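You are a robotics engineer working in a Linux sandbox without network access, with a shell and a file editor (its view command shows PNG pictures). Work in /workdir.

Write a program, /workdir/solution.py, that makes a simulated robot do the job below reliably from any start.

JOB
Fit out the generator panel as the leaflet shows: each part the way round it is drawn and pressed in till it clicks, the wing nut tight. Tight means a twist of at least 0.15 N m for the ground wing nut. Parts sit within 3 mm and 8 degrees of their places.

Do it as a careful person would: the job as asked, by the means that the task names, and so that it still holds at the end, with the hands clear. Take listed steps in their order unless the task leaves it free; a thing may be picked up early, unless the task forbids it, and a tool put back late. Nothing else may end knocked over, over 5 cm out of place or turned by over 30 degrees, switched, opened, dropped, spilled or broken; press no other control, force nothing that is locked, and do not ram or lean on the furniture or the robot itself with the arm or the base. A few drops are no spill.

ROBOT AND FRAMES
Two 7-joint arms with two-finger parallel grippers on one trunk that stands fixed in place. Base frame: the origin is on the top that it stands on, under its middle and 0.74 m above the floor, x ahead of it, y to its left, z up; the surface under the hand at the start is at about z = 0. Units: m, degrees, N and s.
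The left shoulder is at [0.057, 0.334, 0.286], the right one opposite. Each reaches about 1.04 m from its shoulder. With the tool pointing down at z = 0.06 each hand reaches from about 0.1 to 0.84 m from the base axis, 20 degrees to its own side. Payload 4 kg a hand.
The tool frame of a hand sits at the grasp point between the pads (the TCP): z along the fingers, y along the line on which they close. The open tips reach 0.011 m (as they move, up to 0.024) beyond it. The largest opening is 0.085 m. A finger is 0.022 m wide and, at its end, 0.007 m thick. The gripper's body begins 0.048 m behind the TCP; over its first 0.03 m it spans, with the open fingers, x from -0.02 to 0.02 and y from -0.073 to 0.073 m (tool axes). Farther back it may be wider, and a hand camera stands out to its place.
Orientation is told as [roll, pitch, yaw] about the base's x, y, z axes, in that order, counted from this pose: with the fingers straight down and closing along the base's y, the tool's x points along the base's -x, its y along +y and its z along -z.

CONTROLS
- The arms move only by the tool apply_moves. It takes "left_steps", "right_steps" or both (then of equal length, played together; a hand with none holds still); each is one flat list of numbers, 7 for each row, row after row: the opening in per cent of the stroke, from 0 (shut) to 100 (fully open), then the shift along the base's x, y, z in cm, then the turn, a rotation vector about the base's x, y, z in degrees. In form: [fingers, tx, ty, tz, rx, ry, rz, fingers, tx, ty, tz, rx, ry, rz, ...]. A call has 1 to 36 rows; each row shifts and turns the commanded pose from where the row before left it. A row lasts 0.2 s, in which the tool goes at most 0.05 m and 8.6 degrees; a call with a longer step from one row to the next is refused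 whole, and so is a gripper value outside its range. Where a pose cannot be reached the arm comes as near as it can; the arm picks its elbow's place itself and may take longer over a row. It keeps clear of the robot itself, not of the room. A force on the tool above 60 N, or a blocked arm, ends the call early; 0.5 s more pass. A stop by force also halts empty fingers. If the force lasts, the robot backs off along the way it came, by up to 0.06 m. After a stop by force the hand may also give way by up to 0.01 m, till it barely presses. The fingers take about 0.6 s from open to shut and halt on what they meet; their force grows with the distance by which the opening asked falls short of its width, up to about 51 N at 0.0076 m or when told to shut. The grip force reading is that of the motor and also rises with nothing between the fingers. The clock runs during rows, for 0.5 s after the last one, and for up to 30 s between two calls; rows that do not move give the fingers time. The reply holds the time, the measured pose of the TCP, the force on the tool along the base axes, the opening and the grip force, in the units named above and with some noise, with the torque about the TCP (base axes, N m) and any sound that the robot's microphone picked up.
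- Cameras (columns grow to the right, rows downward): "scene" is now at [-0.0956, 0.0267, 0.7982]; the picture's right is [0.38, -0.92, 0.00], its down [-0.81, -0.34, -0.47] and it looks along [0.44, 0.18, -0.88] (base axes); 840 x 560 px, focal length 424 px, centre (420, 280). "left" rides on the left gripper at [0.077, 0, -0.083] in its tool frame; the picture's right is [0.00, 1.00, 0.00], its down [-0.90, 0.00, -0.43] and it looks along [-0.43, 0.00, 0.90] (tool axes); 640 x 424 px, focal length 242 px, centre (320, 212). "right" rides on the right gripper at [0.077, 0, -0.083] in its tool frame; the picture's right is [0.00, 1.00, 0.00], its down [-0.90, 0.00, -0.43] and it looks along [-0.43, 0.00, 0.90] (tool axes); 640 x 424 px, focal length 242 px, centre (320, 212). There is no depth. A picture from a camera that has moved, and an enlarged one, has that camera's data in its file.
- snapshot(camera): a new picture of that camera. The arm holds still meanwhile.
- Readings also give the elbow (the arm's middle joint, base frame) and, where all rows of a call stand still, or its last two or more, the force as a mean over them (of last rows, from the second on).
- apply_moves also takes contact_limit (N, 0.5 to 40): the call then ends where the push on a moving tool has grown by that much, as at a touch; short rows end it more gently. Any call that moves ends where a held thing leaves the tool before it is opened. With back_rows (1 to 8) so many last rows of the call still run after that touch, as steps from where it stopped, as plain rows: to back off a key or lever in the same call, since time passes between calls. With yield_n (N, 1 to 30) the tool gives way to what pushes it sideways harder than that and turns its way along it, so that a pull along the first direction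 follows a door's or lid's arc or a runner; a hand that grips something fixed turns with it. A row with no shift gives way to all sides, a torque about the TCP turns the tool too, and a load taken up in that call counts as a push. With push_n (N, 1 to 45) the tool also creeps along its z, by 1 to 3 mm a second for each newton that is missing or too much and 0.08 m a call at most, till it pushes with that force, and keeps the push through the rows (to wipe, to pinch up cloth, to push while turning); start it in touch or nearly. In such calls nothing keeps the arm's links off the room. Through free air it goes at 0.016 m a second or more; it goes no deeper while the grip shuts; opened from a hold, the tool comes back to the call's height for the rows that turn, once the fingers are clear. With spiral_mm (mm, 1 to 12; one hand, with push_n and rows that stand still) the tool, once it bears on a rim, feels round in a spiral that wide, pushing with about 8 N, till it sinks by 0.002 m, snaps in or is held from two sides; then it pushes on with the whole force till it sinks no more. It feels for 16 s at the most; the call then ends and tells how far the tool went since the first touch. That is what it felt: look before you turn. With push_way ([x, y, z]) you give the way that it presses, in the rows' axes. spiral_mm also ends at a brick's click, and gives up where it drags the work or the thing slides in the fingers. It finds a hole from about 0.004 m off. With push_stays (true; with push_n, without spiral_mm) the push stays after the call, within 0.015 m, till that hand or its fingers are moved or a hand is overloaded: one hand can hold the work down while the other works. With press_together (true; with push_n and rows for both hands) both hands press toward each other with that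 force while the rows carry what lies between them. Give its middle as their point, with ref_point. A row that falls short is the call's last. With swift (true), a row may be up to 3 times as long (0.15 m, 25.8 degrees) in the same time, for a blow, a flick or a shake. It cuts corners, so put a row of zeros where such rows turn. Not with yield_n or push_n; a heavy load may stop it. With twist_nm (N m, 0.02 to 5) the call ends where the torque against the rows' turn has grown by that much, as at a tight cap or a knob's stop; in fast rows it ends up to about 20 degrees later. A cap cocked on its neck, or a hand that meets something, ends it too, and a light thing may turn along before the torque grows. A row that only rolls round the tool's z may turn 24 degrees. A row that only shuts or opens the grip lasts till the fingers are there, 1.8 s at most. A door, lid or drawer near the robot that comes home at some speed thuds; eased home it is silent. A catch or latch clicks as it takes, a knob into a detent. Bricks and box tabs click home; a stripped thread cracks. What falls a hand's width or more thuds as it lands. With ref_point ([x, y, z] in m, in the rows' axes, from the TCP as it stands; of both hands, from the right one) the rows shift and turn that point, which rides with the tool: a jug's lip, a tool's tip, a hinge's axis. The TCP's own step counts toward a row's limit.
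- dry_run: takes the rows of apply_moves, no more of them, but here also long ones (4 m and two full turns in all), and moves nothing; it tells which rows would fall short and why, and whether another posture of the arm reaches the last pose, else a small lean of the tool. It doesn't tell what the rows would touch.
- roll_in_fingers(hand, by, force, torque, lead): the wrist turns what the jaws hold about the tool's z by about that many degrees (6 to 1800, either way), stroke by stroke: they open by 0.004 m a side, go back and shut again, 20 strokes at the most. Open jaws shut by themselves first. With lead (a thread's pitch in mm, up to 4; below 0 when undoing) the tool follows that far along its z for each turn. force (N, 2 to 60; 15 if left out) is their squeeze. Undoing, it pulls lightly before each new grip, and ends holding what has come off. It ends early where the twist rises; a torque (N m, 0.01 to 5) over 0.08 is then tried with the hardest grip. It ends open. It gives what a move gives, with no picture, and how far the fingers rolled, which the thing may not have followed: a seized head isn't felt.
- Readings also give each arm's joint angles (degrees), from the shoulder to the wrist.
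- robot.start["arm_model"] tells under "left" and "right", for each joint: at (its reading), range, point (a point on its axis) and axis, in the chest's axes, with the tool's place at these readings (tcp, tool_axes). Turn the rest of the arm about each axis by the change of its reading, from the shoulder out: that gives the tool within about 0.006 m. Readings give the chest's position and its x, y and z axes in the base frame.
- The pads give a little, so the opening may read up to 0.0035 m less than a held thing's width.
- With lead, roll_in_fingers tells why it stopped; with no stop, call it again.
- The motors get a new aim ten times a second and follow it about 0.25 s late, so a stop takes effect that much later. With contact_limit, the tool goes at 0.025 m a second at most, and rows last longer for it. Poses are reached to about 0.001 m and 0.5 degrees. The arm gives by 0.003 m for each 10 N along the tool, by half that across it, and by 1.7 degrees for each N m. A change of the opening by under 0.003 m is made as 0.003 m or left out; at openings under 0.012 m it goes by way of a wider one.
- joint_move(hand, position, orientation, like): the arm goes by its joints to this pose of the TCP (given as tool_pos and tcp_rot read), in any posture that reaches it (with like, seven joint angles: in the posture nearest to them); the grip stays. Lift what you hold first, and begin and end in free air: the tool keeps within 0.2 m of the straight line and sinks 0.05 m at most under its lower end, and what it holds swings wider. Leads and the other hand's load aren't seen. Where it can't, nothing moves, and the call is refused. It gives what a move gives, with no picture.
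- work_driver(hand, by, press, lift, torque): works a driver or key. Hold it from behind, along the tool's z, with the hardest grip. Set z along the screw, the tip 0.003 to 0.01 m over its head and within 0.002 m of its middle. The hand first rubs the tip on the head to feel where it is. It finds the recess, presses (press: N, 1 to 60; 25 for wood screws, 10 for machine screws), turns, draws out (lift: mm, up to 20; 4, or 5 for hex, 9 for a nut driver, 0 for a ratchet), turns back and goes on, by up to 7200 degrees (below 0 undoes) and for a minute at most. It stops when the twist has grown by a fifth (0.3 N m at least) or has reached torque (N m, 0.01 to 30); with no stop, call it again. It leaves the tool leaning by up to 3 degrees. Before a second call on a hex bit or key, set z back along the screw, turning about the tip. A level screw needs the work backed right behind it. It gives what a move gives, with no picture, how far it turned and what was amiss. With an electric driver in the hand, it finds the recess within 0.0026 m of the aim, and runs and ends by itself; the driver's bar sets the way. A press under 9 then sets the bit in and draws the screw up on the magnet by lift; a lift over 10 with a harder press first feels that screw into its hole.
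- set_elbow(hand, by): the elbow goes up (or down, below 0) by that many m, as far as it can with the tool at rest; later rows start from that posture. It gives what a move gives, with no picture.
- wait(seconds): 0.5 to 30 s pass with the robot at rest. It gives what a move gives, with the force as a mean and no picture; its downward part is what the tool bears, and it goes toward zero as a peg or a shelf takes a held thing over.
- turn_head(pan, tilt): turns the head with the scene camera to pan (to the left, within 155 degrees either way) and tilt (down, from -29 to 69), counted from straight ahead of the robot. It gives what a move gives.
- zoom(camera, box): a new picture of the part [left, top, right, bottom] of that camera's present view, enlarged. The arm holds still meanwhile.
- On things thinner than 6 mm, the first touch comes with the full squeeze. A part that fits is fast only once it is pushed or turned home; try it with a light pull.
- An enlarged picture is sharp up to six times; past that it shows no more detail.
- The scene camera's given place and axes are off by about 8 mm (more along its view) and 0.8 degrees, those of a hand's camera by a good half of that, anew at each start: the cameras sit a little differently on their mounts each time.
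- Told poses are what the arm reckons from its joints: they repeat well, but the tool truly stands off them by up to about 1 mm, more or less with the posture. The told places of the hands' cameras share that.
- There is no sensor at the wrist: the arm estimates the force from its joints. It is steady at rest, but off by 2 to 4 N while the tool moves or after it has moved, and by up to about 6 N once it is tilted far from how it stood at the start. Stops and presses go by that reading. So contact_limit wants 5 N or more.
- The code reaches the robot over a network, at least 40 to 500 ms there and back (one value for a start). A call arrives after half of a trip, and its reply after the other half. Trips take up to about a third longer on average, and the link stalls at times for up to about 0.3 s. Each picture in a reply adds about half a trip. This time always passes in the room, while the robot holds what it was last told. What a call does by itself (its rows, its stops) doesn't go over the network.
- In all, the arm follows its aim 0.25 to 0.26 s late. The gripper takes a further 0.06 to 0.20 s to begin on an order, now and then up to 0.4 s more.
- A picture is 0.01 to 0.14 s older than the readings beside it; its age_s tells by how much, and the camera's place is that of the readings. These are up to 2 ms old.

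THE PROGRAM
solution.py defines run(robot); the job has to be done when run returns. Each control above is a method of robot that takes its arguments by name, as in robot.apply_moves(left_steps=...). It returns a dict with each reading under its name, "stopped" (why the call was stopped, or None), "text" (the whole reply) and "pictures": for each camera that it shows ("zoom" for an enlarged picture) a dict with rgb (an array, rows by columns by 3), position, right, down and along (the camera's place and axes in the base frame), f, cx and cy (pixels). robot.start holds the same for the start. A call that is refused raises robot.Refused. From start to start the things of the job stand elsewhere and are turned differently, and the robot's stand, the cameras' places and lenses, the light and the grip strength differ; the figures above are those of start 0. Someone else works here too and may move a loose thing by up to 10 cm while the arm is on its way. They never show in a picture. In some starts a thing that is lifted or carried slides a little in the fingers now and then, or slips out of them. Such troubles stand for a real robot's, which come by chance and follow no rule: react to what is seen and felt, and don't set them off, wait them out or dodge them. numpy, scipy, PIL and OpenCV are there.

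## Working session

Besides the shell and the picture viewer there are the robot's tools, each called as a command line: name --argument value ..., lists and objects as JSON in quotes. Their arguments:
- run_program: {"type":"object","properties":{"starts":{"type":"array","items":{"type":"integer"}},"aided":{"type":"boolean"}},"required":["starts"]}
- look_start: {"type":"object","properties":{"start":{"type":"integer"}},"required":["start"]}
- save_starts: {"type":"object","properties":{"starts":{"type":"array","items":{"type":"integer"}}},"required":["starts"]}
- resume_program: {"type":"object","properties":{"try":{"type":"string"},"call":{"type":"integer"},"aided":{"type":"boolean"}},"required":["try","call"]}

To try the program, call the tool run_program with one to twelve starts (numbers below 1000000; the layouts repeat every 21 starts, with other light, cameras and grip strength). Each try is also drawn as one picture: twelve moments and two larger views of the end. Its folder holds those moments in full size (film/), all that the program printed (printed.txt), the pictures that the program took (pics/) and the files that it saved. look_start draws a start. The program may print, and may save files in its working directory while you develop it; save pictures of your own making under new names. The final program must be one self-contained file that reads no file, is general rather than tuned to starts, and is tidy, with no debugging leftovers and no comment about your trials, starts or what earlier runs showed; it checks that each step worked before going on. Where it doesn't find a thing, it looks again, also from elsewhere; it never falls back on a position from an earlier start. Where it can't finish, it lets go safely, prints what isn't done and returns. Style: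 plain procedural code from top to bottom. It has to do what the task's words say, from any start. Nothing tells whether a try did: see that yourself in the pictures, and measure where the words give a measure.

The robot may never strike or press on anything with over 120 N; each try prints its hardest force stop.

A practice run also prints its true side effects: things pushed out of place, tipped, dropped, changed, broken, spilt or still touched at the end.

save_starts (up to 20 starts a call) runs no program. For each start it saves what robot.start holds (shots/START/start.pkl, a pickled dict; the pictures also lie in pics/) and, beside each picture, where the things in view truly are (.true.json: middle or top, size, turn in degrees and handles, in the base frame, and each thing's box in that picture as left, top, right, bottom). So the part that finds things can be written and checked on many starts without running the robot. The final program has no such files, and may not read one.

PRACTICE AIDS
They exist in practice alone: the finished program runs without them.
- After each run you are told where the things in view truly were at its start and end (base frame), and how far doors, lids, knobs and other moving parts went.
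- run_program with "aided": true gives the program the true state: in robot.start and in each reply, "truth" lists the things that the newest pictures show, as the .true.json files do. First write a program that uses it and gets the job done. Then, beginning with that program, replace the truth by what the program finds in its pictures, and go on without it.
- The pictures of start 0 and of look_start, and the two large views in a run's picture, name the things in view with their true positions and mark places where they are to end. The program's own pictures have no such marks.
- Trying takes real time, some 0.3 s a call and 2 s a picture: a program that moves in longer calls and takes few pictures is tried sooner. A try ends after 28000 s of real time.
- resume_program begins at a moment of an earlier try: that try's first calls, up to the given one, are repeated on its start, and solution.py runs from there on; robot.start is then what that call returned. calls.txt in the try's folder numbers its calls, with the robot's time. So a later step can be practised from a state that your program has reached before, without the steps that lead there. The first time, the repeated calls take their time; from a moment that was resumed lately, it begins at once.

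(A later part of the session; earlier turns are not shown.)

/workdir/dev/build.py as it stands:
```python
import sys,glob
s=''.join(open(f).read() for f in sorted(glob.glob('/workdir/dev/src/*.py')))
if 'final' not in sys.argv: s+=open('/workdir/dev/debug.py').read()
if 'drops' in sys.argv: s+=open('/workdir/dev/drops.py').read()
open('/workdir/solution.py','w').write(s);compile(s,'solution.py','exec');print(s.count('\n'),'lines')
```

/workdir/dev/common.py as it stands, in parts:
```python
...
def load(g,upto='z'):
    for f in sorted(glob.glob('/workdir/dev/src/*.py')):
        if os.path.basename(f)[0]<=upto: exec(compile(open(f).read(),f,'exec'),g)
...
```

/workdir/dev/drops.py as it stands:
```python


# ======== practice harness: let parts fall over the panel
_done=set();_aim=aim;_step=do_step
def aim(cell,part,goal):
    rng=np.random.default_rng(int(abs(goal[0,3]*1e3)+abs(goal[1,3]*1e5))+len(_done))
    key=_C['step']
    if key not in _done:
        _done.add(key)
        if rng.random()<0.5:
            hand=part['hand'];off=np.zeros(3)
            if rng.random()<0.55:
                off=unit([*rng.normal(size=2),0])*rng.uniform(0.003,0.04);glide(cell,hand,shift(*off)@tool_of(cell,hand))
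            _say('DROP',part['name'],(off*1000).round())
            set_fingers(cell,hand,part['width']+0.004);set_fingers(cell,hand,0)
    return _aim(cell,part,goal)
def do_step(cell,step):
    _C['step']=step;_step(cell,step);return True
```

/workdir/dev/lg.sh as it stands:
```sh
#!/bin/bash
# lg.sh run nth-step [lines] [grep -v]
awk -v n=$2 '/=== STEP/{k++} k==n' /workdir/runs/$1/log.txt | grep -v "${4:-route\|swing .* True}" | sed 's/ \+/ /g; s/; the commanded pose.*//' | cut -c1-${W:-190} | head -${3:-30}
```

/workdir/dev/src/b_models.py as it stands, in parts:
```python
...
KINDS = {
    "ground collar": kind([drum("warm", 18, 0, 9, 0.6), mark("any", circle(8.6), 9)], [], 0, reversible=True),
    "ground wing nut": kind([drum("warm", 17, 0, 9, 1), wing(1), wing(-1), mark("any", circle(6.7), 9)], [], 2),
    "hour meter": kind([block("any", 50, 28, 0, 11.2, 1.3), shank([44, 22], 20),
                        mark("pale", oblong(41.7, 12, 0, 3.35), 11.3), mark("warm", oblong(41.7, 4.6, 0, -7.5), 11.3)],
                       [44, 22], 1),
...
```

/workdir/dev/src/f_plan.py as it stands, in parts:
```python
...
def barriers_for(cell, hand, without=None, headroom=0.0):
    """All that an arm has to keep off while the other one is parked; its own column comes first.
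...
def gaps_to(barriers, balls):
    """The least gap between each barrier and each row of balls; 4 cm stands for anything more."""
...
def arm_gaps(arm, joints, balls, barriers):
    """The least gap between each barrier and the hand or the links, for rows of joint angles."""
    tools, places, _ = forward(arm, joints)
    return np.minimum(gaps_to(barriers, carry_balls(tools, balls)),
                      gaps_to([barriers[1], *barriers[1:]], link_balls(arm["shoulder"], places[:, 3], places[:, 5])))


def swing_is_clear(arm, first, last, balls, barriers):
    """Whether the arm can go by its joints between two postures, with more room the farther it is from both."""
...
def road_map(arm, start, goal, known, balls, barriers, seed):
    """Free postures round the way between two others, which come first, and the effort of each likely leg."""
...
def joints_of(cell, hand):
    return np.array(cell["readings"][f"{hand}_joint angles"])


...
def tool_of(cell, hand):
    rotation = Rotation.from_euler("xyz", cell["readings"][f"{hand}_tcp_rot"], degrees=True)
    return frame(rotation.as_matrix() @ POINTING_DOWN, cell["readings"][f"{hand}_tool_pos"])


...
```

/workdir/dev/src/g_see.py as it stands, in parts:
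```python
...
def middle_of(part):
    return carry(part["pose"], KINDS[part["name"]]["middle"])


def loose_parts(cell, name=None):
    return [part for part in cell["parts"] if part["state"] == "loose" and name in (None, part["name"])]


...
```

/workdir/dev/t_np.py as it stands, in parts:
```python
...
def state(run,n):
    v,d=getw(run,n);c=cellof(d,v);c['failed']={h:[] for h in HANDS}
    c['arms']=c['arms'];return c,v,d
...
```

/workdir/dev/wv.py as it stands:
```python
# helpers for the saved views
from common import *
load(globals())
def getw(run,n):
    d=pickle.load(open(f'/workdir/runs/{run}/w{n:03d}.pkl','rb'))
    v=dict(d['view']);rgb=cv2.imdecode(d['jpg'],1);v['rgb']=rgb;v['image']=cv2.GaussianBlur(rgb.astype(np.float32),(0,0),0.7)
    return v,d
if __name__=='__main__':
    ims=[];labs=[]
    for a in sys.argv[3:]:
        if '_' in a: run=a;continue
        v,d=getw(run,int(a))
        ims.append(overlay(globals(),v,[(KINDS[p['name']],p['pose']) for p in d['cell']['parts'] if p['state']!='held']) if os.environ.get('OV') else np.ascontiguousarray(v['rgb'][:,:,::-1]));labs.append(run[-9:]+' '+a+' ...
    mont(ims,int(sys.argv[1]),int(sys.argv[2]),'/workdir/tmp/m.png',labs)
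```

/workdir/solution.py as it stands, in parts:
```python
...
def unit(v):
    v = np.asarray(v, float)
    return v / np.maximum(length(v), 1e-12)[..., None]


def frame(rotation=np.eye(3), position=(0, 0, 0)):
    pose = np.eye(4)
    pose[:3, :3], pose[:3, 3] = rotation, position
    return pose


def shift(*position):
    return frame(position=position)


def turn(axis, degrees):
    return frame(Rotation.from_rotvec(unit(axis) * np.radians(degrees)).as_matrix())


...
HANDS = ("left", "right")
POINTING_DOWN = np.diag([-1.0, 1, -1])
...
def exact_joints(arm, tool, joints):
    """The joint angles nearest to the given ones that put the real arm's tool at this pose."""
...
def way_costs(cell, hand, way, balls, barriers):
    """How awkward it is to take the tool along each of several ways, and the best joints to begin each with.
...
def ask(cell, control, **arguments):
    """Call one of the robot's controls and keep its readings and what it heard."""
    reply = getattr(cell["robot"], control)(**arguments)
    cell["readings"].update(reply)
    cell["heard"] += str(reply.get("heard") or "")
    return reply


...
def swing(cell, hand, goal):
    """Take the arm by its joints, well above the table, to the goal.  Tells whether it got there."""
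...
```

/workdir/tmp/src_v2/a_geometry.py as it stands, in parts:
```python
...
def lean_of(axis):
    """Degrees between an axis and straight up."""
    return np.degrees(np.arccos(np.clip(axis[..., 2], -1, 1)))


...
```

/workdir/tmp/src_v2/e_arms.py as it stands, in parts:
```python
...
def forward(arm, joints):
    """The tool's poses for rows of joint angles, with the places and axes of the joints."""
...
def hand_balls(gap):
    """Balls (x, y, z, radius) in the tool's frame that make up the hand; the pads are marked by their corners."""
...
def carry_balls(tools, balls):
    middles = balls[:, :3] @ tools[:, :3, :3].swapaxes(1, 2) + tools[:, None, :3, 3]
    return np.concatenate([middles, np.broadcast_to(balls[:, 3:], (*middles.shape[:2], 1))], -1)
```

```bash
cd /workdir/dev; W=260 ./lg.sh 019_start15 10 24 XXX; echo; W=200 ./lg.sh 019_start2 9 30 XXX; grep -n "joint_move" ../runs/019_start15/calls.txt | tail -3 | cut -c1-300
```

```text
[1219.5] === STEP ('reset breaker', (-35, -36, 0)) call 571
[1219.5] plan right cost 10.6 direct True pitch 24
[1221.2] route 2
[1229.1] swing right True [ 5. 58. -44. 116. -5. 56. 133.] dq 2.0
[1229.1] recognise w150 [106. -79. 10.] reset breaker at [102.9 -77.2 10.7] yaw -5.8 lean 80 | true reset breaker d [-2.1 0.8 -0.3] yaw 174.0 tilt 79 met 0.75 floor None
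[1229.1] plan right cost 9.6 direct True pitch 24
[1239.1] pick_up True F [ 0.7 3.7 -0.7] gap 34.0 width 34.0
[1239.1] route 2
[1241.1] ! joint_move stopped (right hand): the held thing left the tool
[1241.1] swing right False [ 78. 45. 16. 77. -32. 40. -137.] dq 261.0
[1242.7] bring FAILED
[1242.7] plan right cost 20.2 direct False pitch 48
[1245.4] route 2
[1248.0] REFUSED joint_move it found no way there; nothing moved
[1248.0] route 2
[1249.7] REFUSED joint_move it found no way there; nothing moved
[1249.7] route 2
[1252.0] REFUSED joint_move it found no way there; nothing moved
[1252.0] route 2
[1253.7] REFUSED joint_move it found no way there; nothing moved
[1253.7] swing right False [ 71. 47. -0. 86. -45. 33. 84.] dq 16.0
[1253.7] plan right cost 19.7 direct False pitch 48
[1256.2] route 2
[1259.6] REFUSED joint_move it found no way there; nothing moved

[1059.7] === STEP ('square outlet', (-90, -36, 0)) call 447
[1063.8] swing left True [ 10. 0. 0. 80. 0. 100. 0.] dq 5.0
[1063.8] recognise w109 [240. -28. 12.] square outlet at [247.2 -17.5 16.6] yaw -96.0 lean 180 met 0.84 floor None
[1063.8] search True []
[1063.8] plan left cost 31.8 direct push [-0.021 0.077 0. ] pitch 180
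[1077.7] swing left True [ 77. 34. 21. 105. -17. 44. -63.] dq 0.0
[1077.7] recognise w111 [247. -18. 17.] square outlet at [247.6 -17.5 16.7] yaw -95.9 lean 180 met 0.89 floor None
[1077.7] plan left cost 31.0 direct push [-0.021 0.077 0. ] pitch 180
[1099.7] push_along square outlet at [228.4 59.9 16.7] yaw -95.9 lean 180 | true square outlet d [ 1.4 2.9 -0.3] yaw -165.0 tilt 180
[1099.7] plan right cost 24.7 direct False pitch 132
[1107.4] swing left True [ 10. 0. 0. 80. 0. 100. 0.] dq 5.0
[1107.4] route None
[1107.4] route None
[1107.4] route None
[1107.4] route None
[1107.4] swing right False [ 78. 67. 13. 53. 0. 108. 17.] dq 120.0
[1107.4] plan right cost 26.2 direct False pitch 132
[1112.4] route None
[1112.4] route None
[1112.4] route None
[1112.4] route None
[1112.4] swing right False [ 83. 68. 26. 53. -8. 108. -157.] dq 157.0
[1112.4] plan right cost 26.7 direct False pitch 132
[1117.8] route None
[1117.8] route None
[1117.8] route None
[1117.8] route None
[1117.8] swing right False [ 64. 69. -26. 52. 25. 112. -2.] dq 106.0
[1117.8] plan right cost 27.8 direct False pitch 132
[1122.1] route None
1140:1140 2303.8 s joint_move
1153:1153 2325.1 s joint_move
1154:1154 2327.6 s joint_move
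```

```bash
cd /workdir/dev; grep -n " 12[3-6][0-9]\.[0-9] s" ../runs/019_start15/calls.txt | head -30; W=200 ./lg.sh 019_start15 10 400 XXX | grep "swing" | head -22; cat > /tmp/a.py <<'EOF'
from t_np import *
for n in (150,151):
    cell,v,d=state('019_start15',n);print(n,cell['readings']['clock'],joints_of(cell,'right'),joints_of(cell,'left'),tool_of(cell,'right')[:3,3],cell['readings']['right_tcp_rot'])
    print([(p['name'],middle_of(p).round(3)) for p in loose_parts(cell)],cell['panel'][:2,3],cell['arms']['right']['shoulder'],cell['arms']['right']['limits'].T)
EOF
cp /tmp/a.py a.py; python3 a.py
```

```text
577:577 1231.9 s apply_moves
578:578 1233.0 s apply_moves
579:579 1235.8 s apply_moves
580:580 1237.5 s apply_moves
581:581 1239.1 s apply_moves
582:582 1241.1 s joint_move
583:583 1242.7 s apply_moves
584:584 1245.4 s apply_moves
585:585 1248.0 s joint_move
586:586 1249.7 s joint_move
587:587 1252.0 s joint_move
588:588 1253.7 s joint_move
589:589 1256.2 s apply_moves
590:590 1259.6 s joint_move
591:591 1261.3 s joint_move
592:592 1266.4 s joint_move
593:593 1268.0 s joint_move
[1229.1] swing right True [ 5. 58. -44. 116. -5. 56. 133.] dq 2.0
[1241.1] swing right False [ 78. 45. 16. 77. -32. 40. -137.] dq 261.0
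[1253.7] swing right False [ 71. 47. -0. 86. -45. 33. 84.] dq 16.0
[1268.0] swing right False [ 81. 47. 16. 87. -60. 41. -86.] dq 59.0
[1280.5] swing right False [ 54. 51. -31. 86. 1. 26. -130.] dq 28.0
[1293.8] swing right False [ 54. 51. -31. 86. 1. 26. 50.] dq 52.0
[1303.7] swing right False [ 42. 62. -57. 85. 47. 34. 15.] dq 20.0
[1314.9] swing right False [ 89. 50. 32. 87. -72. 49. 99.] dq 52.0
[1328.0] swing right False [ 97. 54. 46. 88. 100. -59. 102.] dq 32.0
[1345.1] swing right False [ 97. 54. 46. 88. -80. 59. -78.] dq 20.0
[1358.1] swing right False [ 37. 81. -89. 85. -98. -58. -2.] dq 29.0
[1372.4] swing right False [ 62. 48. -16. 86. -25. 28. -110.] dq 10.0
[1381.3] swing right False [ 47. 56. -45. 85. 26. 28. -150.] dq 29.0
[1393.4] swing right False [ 97. 54. 46. 87. 100. -59. -78.] dq 33.0
[1406.2] swing right False [ 37. 81. -89. 85. 82. 58. -2.] dq 27.0
[1415.8] swing right False [ 62. 48. -16. 86. -25. 28. 70.] dq 64.0
[1423.0] swing right False [ 47. 56. -45. 85. 26. 28. 30.] dq 22.0
[1435.7] swing right False [ 71. 47. -0. 86. -45. 33. -95.] dq 18.0
[1451.3] swing right False [ 89. 50. 32. 87. 109. -50. 99.] dq 38.0
[1465.9] swing right False [ 97. 54. 46. 88. -80. 59. 102.] dq 41.0
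[1478.3] swing right False [ 39. 68. -69. 85. 61. 41. 6.] dq 26.0
[1490.8] swing right False [ 89. 50. 32. 87. 109. -50. -81.] dq 23.0
150 1229.1 [  4.2  58.9 -45.4 115.9  -3.7  55.6 130.9] [-139.7   -0.4   20.3   80.3    0.   100.2    0. ] [ 0.1312 -0.0814  0.095 ] [-0.2, 55.5, -6.0]
[('round outlet', array([0.137, 0.161, 0.019])), ('accessory port', array([ 0.195, -0.08 ,  0.017])), ('reset breaker', array([0.143, 0.331, 0.01 ])), ('dust cap', array([0.413, 0.031, 0.009])), ('green pilot light', array([ 0.416,  0.299, -0.002]))] [0.2948 0.3   ] [ 0.0599 -0.3299  0.2859] [[-175. -126. -175.    2. -120. -117. -175.]
 [ 175.  126.  175.  145.  120.  117.  175.]]
151 1755.9 [ 80.9  36.5  -0.4  92.3   0.5  50.9 -23. ] [-139.4   -0.4   20.6   80.3    0.   100.2    0. ] [0.1363 0.1606 0.1171] [0.1, 0.2, -121.5]
[('round outlet', array([0.137, 0.161, 0.019])), ('accessory port', array([ 0.195, -0.08 ,  0.017])), ('reset breaker', array([0.143, 0.331, 0.01 ])), ('dust cap', array([0.413, 0.031, 0.009])), ('green pilot light', array([ 0.416,  0.299, -0.002]))] [0.2948 0.3   ] [ 0.0599 -0.3299  0.2859] [[-175. -126. -175.    2. -120. -117. -175.]
 [ 175.  126.  175.  145.  120.  117.  175.]]
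```

```bash
cd /workdir/dev; cat > a.py <<'EOF'
from t_np import *
cell,v,d=state('019_start15',150)
cell['parts']=[p for p in cell['parts'] if not (p['name']=='reset breaker' and middle_of(p)[1]<0)]
arm=cell['arms']['right'];B=barriers_for(cell,'right')
for q in ([71,47,0,86,-45,33,84],[81,47,16,87,-60,41,-86],[54,51,-31,86,1,26,-130],[42,62,-57,85,47,34,15],[97,54,46,88,100,-59,102]):
    q=np.array([q],float);T,pl,_=forward(arm,q);b=carry_balls(T,hand_balls(0.043))
    g=gaps_to(B,b)[:,0];g2=arm_gaps(arm,q,hand_balls(0.043),B)[:,0]
    print(T[0,:3,3],T[0,:3,2].round(2),T[0,:3,0].round(2),'hand',[(i,round(float(g[i])*1000)) for i in np.argsort(g)[:3]],[(i,round(float(g2[i])*1000)) for i in np.argsort(g2)[:3]],pl[0,3],pl[0,5])
print(cell['arms']['left']['shoulder'],cell['arms']['left']['points'])
EOF
python3 a.py | sed 's/np.int64//g'; grep -l "REFUSED" ../runs/01[6-9]*/log.txt | while read f; do echo $f $(grep -c REFUSED $f); done; grep -h "reset breaker', (" -A3 ../runs/01[678]_start15/log.txt | head
```

```text
[0.1564 0.3204 0.0945] [-0.25  0.46 -0.85] [-0.42  0.74  0.52] hand [((6), 3), ((1), 8), ((2), 40)] [((6), 3), ((1), 8), ((2), 40)] [ 0.1652 -0.0407  0.5729] [0.2339 0.1789 0.3586]
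[0.1447 0.3174 0.0972] [-0.27  0.45 -0.85] [ 0.44 -0.73 -0.52] hand [((1), -1), ((6), 28), ((2), 40)] [((1), -1), ((6), 28), ((2), 40)] [ 0.1138 -0.0257  0.5716] [0.2274 0.1783 0.361 ]
[0.1493 0.3153 0.0959] [-0.26  0.45 -0.86] [ 0.44 -0.73 -0.52] hand [((1), 4), ((6), 31), ((2), 40)] [((1), 4), ((6), 31), ((2), 40)] [ 0.256  -0.0707  0.5533] [0.229  0.1765 0.3608]
[0.1589 0.3136 0.0889] [-0.25  0.44 -0.86] [-0.42  0.75  0.51] hand [((6), 7), ((1), 13), ((12), 35)] [((6), 7), ((1), 13), ((12), 35)] [ 0.3396 -0.0891  0.4882] [0.2371 0.1767 0.3552]
[0.1456 0.3115 0.0893] [-0.27  0.43 -0.86] [ 0.44 -0.74 -0.51] hand [((1), 2), ((6), 34), ((22), 38)] [((1), 2), ((18), 22), ((6), 34)] [0.0254 0.0115 0.5295] [0.2283 0.1773 0.3557]
[0.0599 0.3301 0.2859] [[0.0599 0.3301 0.1576]
 [0.06   0.3355 0.2859]
 [0.0788 0.3417 0.4955]
 [0.1004 0.3357 0.7048]
 [0.2843 0.4201 0.6544]
 [0.3764 0.4658 0.629 ]
 [0.3771 0.4654 0.4615]]
../runs/019_start10/log.txt 7
../runs/019_start15/log.txt 160
../runs/019_start20/log.txt 6
../runs/019_start3/log.txt 1
../runs/019_start7/log.txt 4
../runs/019_start9/log.txt 5grep: ../runs/01[678]_start15/log.txt: No such file or directory
```

```bash
cd /workdir/dev; for s in 10 20 3 7 9; do echo "## $s"; grep -A1 -B1 REFUSED ../runs/019_start$s/log.txt | grep -v "^--\|route" | sed 's/ \+/ /g; s/joint_move it found no way there; nothing moved//' | cut -c1-130 | uniq -f2 | head -8; done; sed -n 1,30p drops.py >/dev/null; ls; cat > /tmp/probe.py <<'EOF'
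EOF
```

```text
## 10
[ 411.5] pick_up True F [-2.1 1.2 -3.8] gap 49.9 width 50.0
[ 411.5] REFUSED 
[ 531.3] swing right False [66. 59. -0. 42. -5. 68. 25.] dq 79.0
[ 531.3] REFUSED 
## 20
[1050.6] REFUSED 
[1050.6] swing left False [ 60. 38. 0. 107. -0. 71. -0.] dq 111.0
[1050.6] REFUSED 
## 3
[3083.4] REFUSED 
## 7
[1144.8] REFUSED 
[1148.6] swing left False [ 31. 53. 15. 103. 81. -65. -31.] dq 102.0
## 9
[1468.0] REFUSED 
a.py
ba_panel.py
build.py
cal0.py
common.py
debug.py
dims.py
dims2.py
drops.py
exp1.py
exp2.py
exp3.py
exp4.py
exp5.py
exp6.py
exp_head.py
fake.py
kin_test.py
leaf.py
lg.sh
lib0.py
mont.py
src
sub.py
t3.py
t4.py
t5.py
t_alt.py
t_cal.py
t_cal2.py
t_cal3.py
t_cal4.py
t_cal5.py
t_cap.py
t_cap2.py
t_col.py
t_collar.py
t_dim.py
t_fix.py
t_hand.py
t_held.py
t_inh.py
t_leaf.py
t_mast.py
t_noise.py
t_none.py
t_np.py
t_plan.py
t_port.py
t_r2.py
t_rec.py
t_rec2.py
t_rec3.py
t_room.py
t_route.py
t_sum.py
t_true.py
t_x.py
vm.py
wv.py
```

```bash
cd /workdir/dev; cat > probe1.py <<'EOF'

import pickle
def run(robot):
    d=pickle.load(open('/workdir/runs/019_start15/w150.pkl','rb'));cell=d['cell'];cell['robot']=robot;cell['readings'].update(robot.start);cell['failed']={h:[] for h in HANDS}
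    cell['parts']=[p for p in cell['parts'] if p['state']!='held']
    rng=np.random.default_rng(0);hand='right';arm=cell['arms'][hand];B=barriers_for(cell,hand,headroom=0.07);out=[]
    cell['openings'][hand]=0.043
    balls=hand_balls(0.043)
    for which in ('left','right'):
      sh=cell['arms'][which]['shoulder']
      n=0
      while n<45:
        a=rng.uniform(-100,0) if which=='left' else rng.uniform(-30,100)
        p=sh*[1,1,0]+turn(Z,a)[:3,0]*rng.uniform(0.06,0.17)+Z*rng.uniform(0.1,0.16)
        T=shift(*p)@turn(turn(Z,rng.uniform(0,360))[:3,0],rng.uniform(0,50))@turn(Z,rng.uniform(0,360))@frame(POINTING_DOWN)
        c,q=way_costs(cell,hand,[T[None]],balls,B)
        if not np.isfinite(c[0]): continue
        q=exact_joints(arm,T,q[0]);g=arm_gaps(arm,q[None],balls,B)[:,0]
        if min(g[0],g[1],g[6])>0.035: continue
        n+=1
        # a backed-off pose, then the pose itself
        away=unit((p-sh)*[1,1,0])*0.05
        T0=shift(*away)@T;q0=exact_joints(arm,T0,q)
        if not swing(cell,hand,q0): print('no swing');continue
        way=np.r_[-away*100,0,0,0]/2
        dr=robot.dry_run(right_steps=[float(x) for x in [50,*way]*2])['text']
        angles = Rotation.from_matrix(T[:3, :3] @ POINTING_DOWN).as_euler("xyz", degrees=True)
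        try: ask(cell,'joint_move',hand=hand,position=T[:3,3].tolist(),orientation=angles.tolist(),like=q.tolist());r='ok'
        except robot.Refused as e: r='REF'
        gb=gaps_to([B[0],B[1],B[6]],carry_balls(T[None],balls)[0][:,None]).min(0).argmin()
        print(which,r,(g[[0,1,6]]*1000).round(),'ball',(balls[gb]*1000).round(),'|',dr[:150].replace('\n',' '),flush=True)
EOF
python3 build.py final; cat probe1.py >> ../solution.py
```

```text
1874 lines
```

resume_program --try "019_start15" --call 584

```text
start 15: the program ran to its end; ended at 2125 s after 323 calls; force stops 0; side effects: none; picture: runs/020_start15/film.png
truly, at the start (base frame, m): ground collar middle [0.108, 0.078, 0.005], turned 19.0 degrees; square outlet middle [0.539, 0.524, 0.017], turned -174.0 degrees; square outlet middle [0.438, 0.466, 0.017], turned 152.0 degrees; reset breaker middle [0.141, 0.331, 0.011], turned 120.0 degrees; reset breaker middle [0.105, -0.078, 0.011], turned 174.0 degrees; round outlet middle [0.138, 0.16, 0.019], turned -62.0 degrees; accessory port middle [0.194, -0.08, 0.017], turned 135.0 degrees; engine switch middle [0.324, 0.582, 0.014], turned 106.0 degrees; volt meter middle [0.418, 0.374, 0.018], turned -140.0 degrees; hour meter middle [0.354, 0.645, 0.016], turned -121.0 degrees; green pilot light middle [0.26, 0.59, 0.013], turned 154.0 degrees; dust cap middle [0.414, 0.031, 0.009], turned 23.0 degrees; ground wing nut middle [0.286, -0.006, 0.009], turned -116.0 degrees; generator panel leaflet middle [0.591, 0.216, 0.133], turned -93.0 degrees
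truly, at the end (base frame, m): square outlet middle [0.259, 0.455, 0.037], turned -90.0 degrees; square outlet middle [0.259, 0.39, 0.037], turned -90.0 degrees; reset breaker middle [0.141, 0.331, 0.011], turned 120.0 degrees; reset breaker middle [0.165, -0.099, 0.011], turned -157.0 degrees; round outlet middle [0.138, 0.16, 0.019], turned -62.0 degrees; accessory port middle [0.194, -0.08, 0.017], turned 135.0 degrees; engine switch middle [0.331, 0.46, 0.042], turned -90.0 degrees; volt meter middle [0.331, 0.395, 0.036], turned -90.0 degrees; hour meter middle [0.331, 0.32, 0.038], turned -90.0 degrees; green pilot light middle [0.412, 0.297, 0.011], turned 178.0 degrees; orange pilot light middle [0.331, 0.211, 0.042], turned 135.0 degrees; dust cap middle [0.414, 0.031, 0.009], turned 23.0 degrees; ground wing nut middle [0.331, 0.145, 0.063], turned -97.0 degrees
w is in reach
right ok [29. 40. 40.] ball [ 83.   0. -98.  22.] | every row is in reach
right ok [ 8. 40. 40.] ball [ 8. 36. 15.  0.] | every row is in reach
right ok [13. 40. 40.] ball [  7.  61. -74.  12.] | every row is in reach
right ok [26. 40. 40.] ball [  7. -46. -30.  12.] | every row is in reach
right ok [25. 40. 40.] ball [ -7.  46. -30.  12.] | every row is in reach
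right ok [28. 40. 40.] ball [-11. -28.  22.   0.] | every row is in reach
right ok [12. 40. 40.] ball [ -7.  61. -74.  12.] | every row is in reach
right ok [30. 40. 40.] ball [ 83.   0. -98.  22.] | every row is in reach
right ok [19. 40. 40.] ball [ -7.  61. -74.  12.] | every row is in reach
right ok [20. 40. 40.] ball [-11. -28.  22.   0.] | every row is in reach
right ok [13. 40. 40.] ball [  7.  46. -30.  12.] | every row is in reach
right ok [11. 40. 40.] ball [-11.  28.  22.   0.] | every row is in reach
right ok [15. 40. 40.] ball [ 83.   0. -98.  22.] | every row is in reach
right ok [18. 40. 40.] ball [ -7. -46. -30.  12.] | every row is in reach
right ok [34. 40. 40.] ball [  7. -61. -74.  12.] | every row is in reach
right ok [14. 40. 40.] ball [ -7. -46. -30.  12.] | every row is in reach
right ok [12. 40. 40.] ball [-11.  28.  22.   0.] | every row is in reach
right ok [ 6. 40. 40.] ball [-11. -22.  22.   0.] | every row is in reach
right ok [33. 40. 40.] ball [  7. -46. -30.  12.] | every row is in reach
right ok [11. 40. 40.] ball [-11.  28.  22.   0.] | every row is in reach
right ok [10. 40. 40.] ball [-11. -22.  22.   0.] | every row is in reach
right ok [17. 40. 40.] ball [  7.  61. -74.  12.] | every row is in reach
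right ok [27. 40. 40.] ball [-8. 36. 15.  0.] | every row is in reach
right ok [34. 40. 40.] ball [ -7. -46. -30.  12.] | every row is in reach
right ok [30. 40. 40.] ball [-11.  22.  22.   0.] | every row is in reach
right ok [19. 40. 40.] ball [ 83.   0. -98.  22.] | every row is in reach
right ok [26. 40. 40.] ball [ 83.   0. -98.  22.] | every row is in reach
right ok [ 3. 40. 40.] ball [ 83.   0. -98.  22.] | every row is in reach
right ok [16. 40. 40.] ball [ 11. -28.  22.   0.] | every row is in reach
right ok [34. 40. 40.] ball [-8. 36. 15.  0.] | every row is in reach
right REF [ 2. 40. 40.] ball [  7.  32. -21.  12.] | right hand would fall short: row 2 (row 2: the arm would meet the robot's body; short by 0.003 m and 0.0 degrees; no clear posture reaches the last po
right ok [23. 40. 40.] ball [ -7. -61. -74.  12.] | every row is in reach
```

```bash
cd /workdir; grep "^left" runs/020_start15/printed.txt | cut -c1-200 | sed 's/right hand would fall short: //; s/ \+/ /g' | sort -k2,2 | awk '{print}' | head -50; grep -c "no swing" runs/020_start15/printed.txt; grep "^right REF" runs/020_start15/printed.txt | cut -c1-160
```

```text
left REF [40. 0. 15.] ball [ 7. 53. -52. 12.] | row 2 (row 2: the arm would meet the robot's body; short by 0.003 m and 0.0 degrees; no clear posture reaches the last 
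left REF [40. 4. 23.] ball [-11. -28. 22. 0.] | row 2 (row 2: the arm would meet the robot's body; short by 0.005 m and 0.0 degrees; no clear posture reaches the last 
left ok [40. 10. 5.] ball [ -42. 0. -100. 24.] | every row is in reach
left ok [40. 10. 6.] ball [ 62. -28. -154. 22.] | every row is in reach
left ok [40. 12. 12.] ball [ 7. 61. -74. 12.] | every row is in reach
left ok [40. 13. 12.] ball [ -42. 0. -100. 24.] | every row is in reach
left ok [40. 13. 18.] ball [ 7. 46. -30. 12.] | every row is in reach
left ok [40. 13. 4.] ball [ 0. 0. -310. 58.] | every row is in reach
left ok [40. 14. 10.] ball [ -7. 61. -74. 12.] | every row is in reach
left ok [40. 14. 11.] ball [ 0. 0. -170. 44.] | every row is in reach
left ok [40. 15. 32.] ball [ -7. 61. -74. 12.] | every row is in reach
left ok [40. 15. 37.] ball [ -7. 61. -74. 12.] | every row is in reach
left ok [40. 16. 25.] ball [ -42. 0. -100. 24.] | every row is in reach
left ok [40. 16. 3.] ball [ 0. 0. -170. 44.] | every row is in reach
left ok [40. 16. 40.] ball [-11. 28. 22. 0.] | every row is in reach
left ok [40. 17. 18.] ball [ 83. 0. -98. 22.] | every row is in reach
left ok [40. 17. 30.] ball [-11. 22. 22. 0.] | every row is in reach
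left ok [40. 20. 16.] ball [ 62. 28. -154. 22.] | every row is in reach
left ok [40. 20. 40.] ball [-11. 28. 22. 0.] | every row is in reach
left ok [40. 20. 5.] ball [ 83. 0. -98. 22.] | every row is in reach
left ok [40. 22. 12.] ball [ 0. 0. -310. 58.] | every row is in reach
left ok [40. 22. 8.] ball [ 83. 0. -98. 22.] | every row is in reach
left ok [40. 24. 25.] ball [ 7. -46. -30. 12.] | every row is in reach
left ok [40. 26. 40.] ball [-11. -22. 22. 0.] | every row is in reach
left ok [40. 29. 4.] ball [ 0. 0. -310. 58.] | every row is in reach
left ok [40. 30. 26.] ball [ -7. -61. -74. 12.] | every row is in reach
left ok [40. 32. 32.] ball [ 7. 61. -74. 12.] | every row is in reach
left ok [40. 32. 40.] ball [ -42. 0. -100. 24.] | every row is in reach
left ok [40. 33. 13.] ball [ -42. 0. -100. 24.] | every row is in reach
left ok [40. 34. 19.] ball [ -42. 0. -100. 24.] | every row is in reach
left ok [40. 35. 15.] ball [ -42. 0. -100. 24.] | every row is in reach
left ok [40. 35. 16.] ball [ -42. 0. -100. 24.] | every row is in reach
left ok [40. 35. 16.] ball [ -42. 0. -100. 24.] | every row is in reach
left ok [40. 35. 19.] ball [ 0. 0. -310. 58.] | every row is in reach
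left ok [40. 37. 33.] ball [ 62. -28. -154. 22.] | every row is in reach
left ok [40. 39. 26.] ball [ 62. -28. -154. 22.] | every row is in reach
left ok [40. 40. 30.] ball [ 0. 0. -310. 58.] | every row is in reach
left ok [40. 40. 31.] ball [ 0. 0. -310. 58.] | every row is in reach
left ok [40. 40. 33.] ball [ 7. 61. -74. 12.] | every row is in reach
left ok [40. 40. 33.] ball [ 83. 0. -98. 22.] | every row is in reach
left ok [40. 40. 34.] ball [ -42. 0. -100. 24.] | every row is in reach
left ok [40. 6. 0.] ball [ 7. -61. -74. 12.] | every row is in reach
left ok [40. 6. 21.] ball [-11. -22. 22. 0.] | every row is in reach
left ok [40. 7. 5.] ball [ 62. 28. -154. 22.] | every row is in reach
left ok [40. 7. 6.] ball [ 62. -28. -154. 22.] | every row is in reach
0
right REF [ 4. 40. 40.] ball [-11. -28.  22.   0.] | right hand would fall short: row 2 (row 2: the arm would meet the robot's body; short by 0.003 m and 0.0 de
right REF [ 0. 40. 40.] ball [  8. -36.  15.   0.] | right hand would fall short: row 2 (row 2: the arm would meet the robot's body; short by 0.008 m and 0.0 de
right REF [ 6. 40. 40.] ball [-8. 36. 15.  0.] | every row is in reach
right REF [ 2. 40. 40.] ball [  7.  32. -21.  12.] | right hand would fall short: row 2 (row 2: the arm would meet the robot's body; short by 0.003 m and 0.0 de
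```

```bash
cd /workdir/dev; cat > a.py <<'EOF'
from t_np import *
cell,v,d=state('019_start2',111)
cell['readings']['left_joint angles']=[10,0,0,80,0,100,0]
print(cell['parked'],joints_of(cell,'right'),cell['panel'][:2,3],np.degrees(np.arctan2(*cell['panel'][1::-1,0])),cell['leaflet'][:2,3])
arm=cell['arms']['right'];B=barriers_for(cell,'right',headroom=0.045);balls=hand_balls(0.049)
for q in ([78,67,13,53,0,108,17],[83,68,26,53,-8,108,-157],[64,69,-26,52,25,112,-2]):
    q=np.array([q],float);T,pl,_=forward(arm,q);b=carry_balls(T,balls)
    g2=arm_gaps(arm,q,balls,B)[:,0]
    print(T[0,:3,3],T[0,:3,2].round(2),T[0,:3,0].round(2),[(i,round(float(g2[i])*1000)) for i in np.argsort(g2)[:4]],pl[0,3],pl[0,5])
    stops,eff=road_map(arm,joints_of(cell,'right'),q[0],[],balls,B,1)
    n0=[k for k in range(2,len(stops)) if np.isfinite(eff[0,k]) and swing_is_clear(arm,stops[0],stops[k],balls,B)]
    n1=[k for k in range(2,len(stops)) if np.isfinite(eff[1,k]) and swing_is_clear(arm,stops[k],stops[1],balls,B)]
    print(len(stops),n0,n1,stops[n1].round())
    for rise in (0.03,0.06,0.13):
        qq=exact_joints(arm,shift(0,0,rise)@T[0],q[0]);g2=arm_gaps(arm,qq[None],balls,B)[:,0];print('  ',qq.round(),[(i,round(float(g2[i])*1000)) for i in np.argsort(g2)[:3]])
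EOF
python3 a.py | sed 's/np.int64//g'
```

```text
{'right': array([-50.,   0.,  -0.,  80.,  -0., 100.,  -0.]), 'left': array([ 10.,   0.,   0.,  80.,   0., 100.,   0.])} [-42.2  -0.2   7.9  80.1  -0.1 100.    0.1] [ 0.4997 -0.0045] -0.03402966642480677 [0.5563 0.198 ]
[0.2253 0.0718 0.0916] [-0.08 -0.75 -0.66] [ 0.06  0.66 -0.75] [((2), 24), ((11), 34), ((1), 40), ((0), 40)] [0.1461 0.0484 0.449 ] [0.2512 0.3024 0.2964]
72 [2, 3, 4, 6, 7, 8, 9, 10, 11, 14, 15, 16, 17, 18, 19, 20, 21, 22, 23, 24, 25, 26, 27, 28, 29, 30, 31, 33, 34, 35, 36, 37, 38, 39, 41, 42, 43, 44, 45, 46, 47, 48, 49, 50, 51, 52, 53, 54, 55, 56, 57, 58, 59, 60, 61, 62, 63, 64, 65, 66, 67, 68, 70, 71] [5, 32] [[ 78.  62.  13.  52.   1. 111.  18.]
 [ 79.  61.  10.  50.   1. 102.   9.]]
   [ 78.  65.  13.  53.   0. 111.  17.] [((11), 34), ((0), 40), ((2), 40)]
   [ 78.  62.  13.  52.   1. 114.  18.] [((9), 30), ((11), 34), ((0), 40)]
   [ 78.  58.  14.  47.   2. 122.  20.] [((9), -5), ((0), 40), ((2), 40)]
[0.2272 0.0759 0.092 ] [-0.07 -0.74 -0.67] [-0.06 -0.67  0.74] [((2), 25), ((11), 37), ((1), 40), ((0), 40)] [0.1136 0.0577 0.4409] [0.2488 0.3041 0.2999]
72 [2, 3, 4, 6, 7, 8, 9, 10, 11, 14, 15, 16, 17, 18, 19, 20, 21, 22, 23, 24, 25, 26, 27, 28, 29, 30, 31, 32, 33, 34, 35, 36, 37, 38, 40, 41, 42, 43, 44, 45, 46, 47, 48, 49, 50, 51, 52, 53, 54, 55, 56, 57, 58, 59, 60, 61, 62, 63, 64, 65, 66, 67, 69, 70, 71] [5] [[  83.   63.   27.   52.   -6.  111. -156.]]
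   [  83.   66.   26.   53.   -7.  111. -156.] [((11), 37), ((0), 40), ((2), 40)]
   [  83.   63.   27.   52.   -6.  114. -156.] [((11), 37), ((0), 40), ((2), 40)]
   [  83.   59.   27.   47.   -5.  122. -154.] [((9), -1), ((0), 40), ((2), 40)]
[0.2237 0.0737 0.097 ] [-0.08 -0.74 -0.67] [ 0.06  0.66 -0.75] [((2), 30), ((11), 36), ((9), 38), ((0), 40)] [0.2372 0.0197 0.4393] [0.248  0.303  0.3034]
72 [2, 3, 4, 5, 6, 7, 8, 9, 10, 13, 14, 15, 16, 17, 18, 19, 20, 21, 22, 23, 24, 25, 26, 27, 28, 29, 30, 32, 33, 34, 35, 36, 37, 38, 40, 41, 42, 43, 44, 45, 46, 47, 48, 49, 50, 51, 52, 53, 54, 55, 56, 57, 58, 59, 60, 62, 63, 64, 65, 66, 69, 70, 71] [31] [[ 64.  69. -26.  52.  25. 111.  -2.]]
   [ 64.  67. -26.  51.  25. 115.  -2.] [((9), 23), ((11), 37), ((0), 40)]
   [ 64.  64. -27.  50.  24. 118.  -1.] [((9), 11), ((11), 37), ((0), 40)]
   [ 65.  60. -27.  46.  24. 126.   1.] [((9), -20), ((0), 40), ((2), 40)]
```

```bash
cd /workdir/dev; W=170 ./lg.sh 019_start12 4 70 "route" | cut -c1-150 | awk 'NR<50'; grep -n "search\|176\|volt" ../runs/019_start12/log.txt | head -12 | cut -c1-170; python3 wv.py 2 800 019_start12 138 139 140 141
```

```text
[ 563.3] === STEP ('volt meter', (-95, 36, 0)) call 266
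[ 569.3] swing right True [-20. 0. -0. 80. -0. 100. -0.] dq 6.0
[ 569.3] recognise w137 [435. 355. 12.] engine switch at [438. 390.1 13.4] yaw -74.8 lean 80 | true engine switch d [-0. 0.1 -0.6] yaw -74.0 tilt 79 m
[ 578.8] swing right True [ 63. 59. -14. 45. -7. 68. 68.] dq 2.0
[ 578.8] recognise w139 [183. 583. 12.] None
[ 587.2] swing right True [ 75. 1. 0. 113. 0. 66. 15.] dq 2.0
[ 591.1] swing right True [ 58. 44. -0. 66. 0. 70. -13.] dq 0.0
[ 594.4] swing right True [ 57. 30. -23. 100. 0. 68. 11.] dq 0.0
[ 598.0] swing right True [ 46. 52. -15. 60. 0. 53. 36.] dq 1.0
[ 598.0] recognise w144 [447. 367. 12.] engine switch at [437.5 388.9 13.3] yaw -74.5 lean 80 | true engine switch d [-0.5 -1.1 -0.7] yaw -74.0 tilt 7
[ 604.4] swing right True [49. 56. -0. 43. 0. 82. -4.] dq 0.0
[ 604.4] recognise w146 [447. 363. 12.] engine switch at [438.3 388.7 13.2] yaw -74.4 lean 80 | true engine switch d [ 0.3 -1.3 -0.8] yaw -74.0 tilt 7
[ 611.1] swing right True [80. 28. 0. 97. -0. 55. 10.] dq 2.0
[ 614.7] swing right True [40. 40. 0. 74. 0. 66. 5.] dq 1.0
[ 614.7] recognise w149 [491. 19. 12.] dust cap at [474.7 24.3 9.1] yaw 0.0 lean 0 | true dust cap d [-0.3 -0.7 0.1] yaw 32.0 tilt 0 met 0.95 floor No
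[ 620.6] swing right True [ 64. 53. -0. 56. 8. 52. -23.] dq 1.0
[ 620.6] recognise w151 [451. 363. 12.] engine switch at [438. 389.4 13.5] yaw -74.5 lean 80 | true engine switch d [ 0. -0.6 -0.5] yaw -74.0 tilt 79 
[ 620.6] recognise w152 [331. 507. 12.] None
[ 628.5] swing right True [ 58. 48. -0. 66. 6. 46. -17.] dq 0.0
[ 628.5] recognise w154 [451. 367. 12.] engine switch at [437.9 389.3 13.2] yaw -74.5 lean 80 | true engine switch d [-0.1 -0.7 -0.8] yaw -74.0 tilt 7
[ 628.5] recognise w155 [335. 507. 12.] None
[ 639.8] swing right True [-20. 0. -0. 80. -0. 100. -0.] dq 6.0
[ 643.1] swing left True [-93. 13. 0. 126. 1. 61. 47.] dq 4.0
[ 648.4] swing left True [-12. 24. 0. 103. -0. 53. 12.] dq 1.0
[ 651.8] swing left True [21. 28. 0. 97. -0. 55. 24.] dq 1.0
[ 651.8] search False ['volt meter']
[ 651.8] plan None
[ 651.8] STEP FAILED volt meter
26:[  71.5] recognise w015 [ 231. -177.   12.] accessory port at [ 225.9 -176.9   16.5] yaw 0.0 lean 0 | true accessory port d [-0.1  1.1 -0.5] yaw 155.0 tilt 0 met 0.76 
55:[ 174.8] search False ['volt meter']
83:[ 211.2] search True ['volt meter']
134:[ 353.4] search True ['volt meter']
171:[ 434.4] search True ['volt meter']
194:[ 528.9] search True ['volt meter']
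210:[ 563.3] === STEP ('volt meter', (-95, 36, 0)) call 266
239:[ 651.8] search False ['volt meter']
241:[ 651.8] STEP FAILED volt meter
258:[ 694.5] search True ['volt meter']
310:[ 808.4] search True ['volt meter']
443:[1144.8] search True ['volt meter']
```

View /workdir/tmp/m.png

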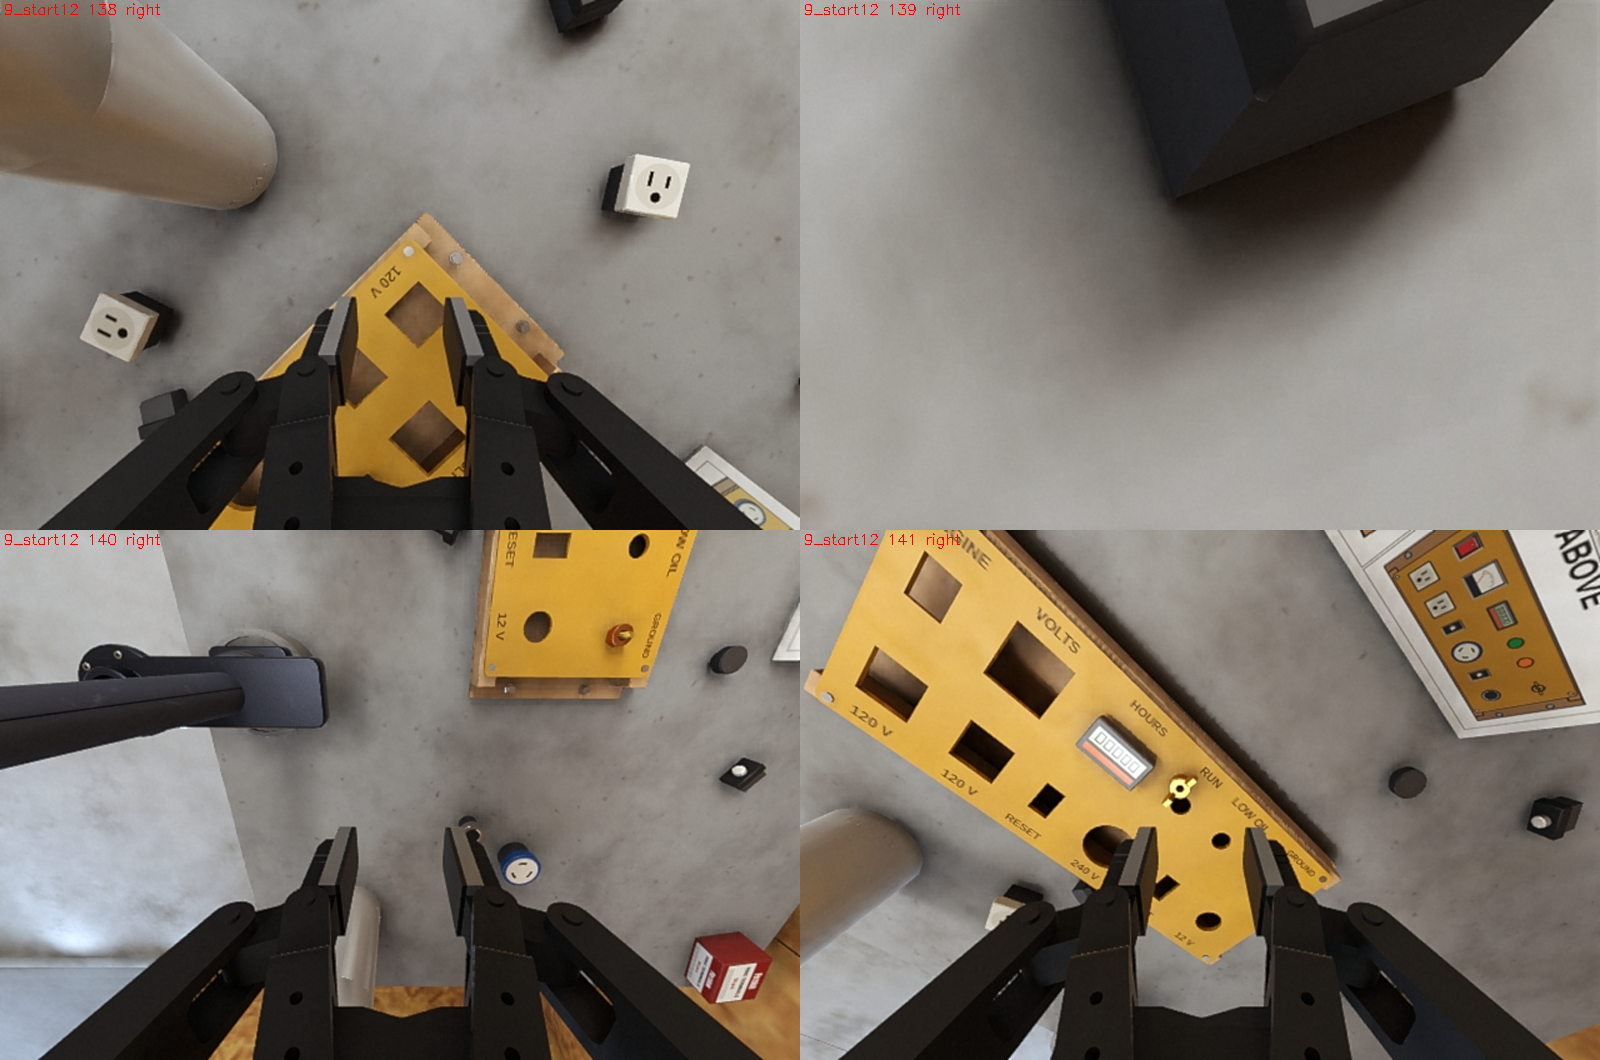

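```bash
cd /workdir/dev; cp -r src ../tmp/src_v3; cat > a.py <<'EOF'
from wv import *
import collections,re
S=collections.defaultdict(set)
for f in glob.glob('/workdir/runs/01[6-9]_*/log.txt'):
    for m in re.finditer(r'true ([a-z ]+) d \[(.*?)\] yaw (\S+) tilt (\d+)',open(f).read()):
        S[m[1]].add((int(m[4]),f.split('/')[-2][-2:]))
for k,v in S.items():
    if k in KINDS:
        c=collections.Counter(t for t,_ in v if t>10)
        sh=KINDS[k];so=[p['corners'] for p in sh['pieces'] if p['planes'] is not None]
        cen=np.average([p.mean(0) for p in so],axis=0,weights=[ConvexHull(p).volume for p in so])
        hull=ConvexHull(sh['corners']);o=[]
        for down in (X,Y,-Y):
            met=-(hull.equations[:,:3]@cen+hull.equations[:,3])/np.maximum(hull.equations[:,:3]@down,1e-6);o.append(round(lean_of(-hull.equations[met.argmin(),:3])))
        print(k,dict(c),'model',[round(lean_of(r[:3,2])) for r in sh['rests']],'centroid',(cen*1000).round(1),o)
EOF
python3 a.py
```

```text
hour meter {46: 1, 12: 2, 80: 1, 11: 1, 47: 1, 102: 1} model [0, 81, 81, 81, 81, 180] centroid [ 0.   0.  -4.4] [81, 81, 81]
accessory port {101: 1, 82: 1} model [0, 82, 180] centroid [-0.   0.  -5.5] [82, 82, 82]
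round outlet {38: 1, 43: 1, 37: 1, 36: 1, 40: 1} model [0, 83, 83, 180] centroid [-0.  -0.  -7.3] [83, 83, 83]
reset breaker {79: 12, 78: 3, 17: 1} model [0, 80, 80, 180] centroid [-0.   0.  -2.1] [80, 80, 80]
engine switch {79: 12} model [0, 80, 80, 80, 80, 166] centroid [ 0.   0.  -2.7] [80, 80, 80]
volt meter {180: 1, 31: 1, 83: 1, 82: 1} model [0, 82, 82, 82, 82, 180] centroid [ 0.   0.  -7.1] [82, 82, 82]
square outlet {11: 1, 35: 2, 51: 1, 16: 1, 81: 3, 18: 1, 17: 1, 36: 1, 180: 2, 14: 1, 134: 1} model [0, 81, 81, 81, 81, 180] centroid [ 0.   0.  -5.5] [81, 81, 81]
dust cap {25: 1, 57: 2, 20: 1, 13: 1, 28: 1} model [0, 90, 180] centroid [-0.   0.   3.2] [90, 90, 90]
ground wing nut {} model [0, 68, 127, 180] centroid [-0.   0.   6.3] [68, 90, 90]
orange pilot light {90: 2, 82: 1, 75: 1, 74: 1, 76: 1} model [0, 75, 180] centroid [-0.  -0.   1.9] [90, 90, 90]
ground collar {38: 1, 180: 3, 36: 1, 90: 1} model [0, 90] centroid [0.  0.  4.5] [90, 90, 90]
green pilot light {90: 2, 180: 2} model [0, 75, 180] centroid [-0.  -0.   1.9] [90, 90, 90]
```

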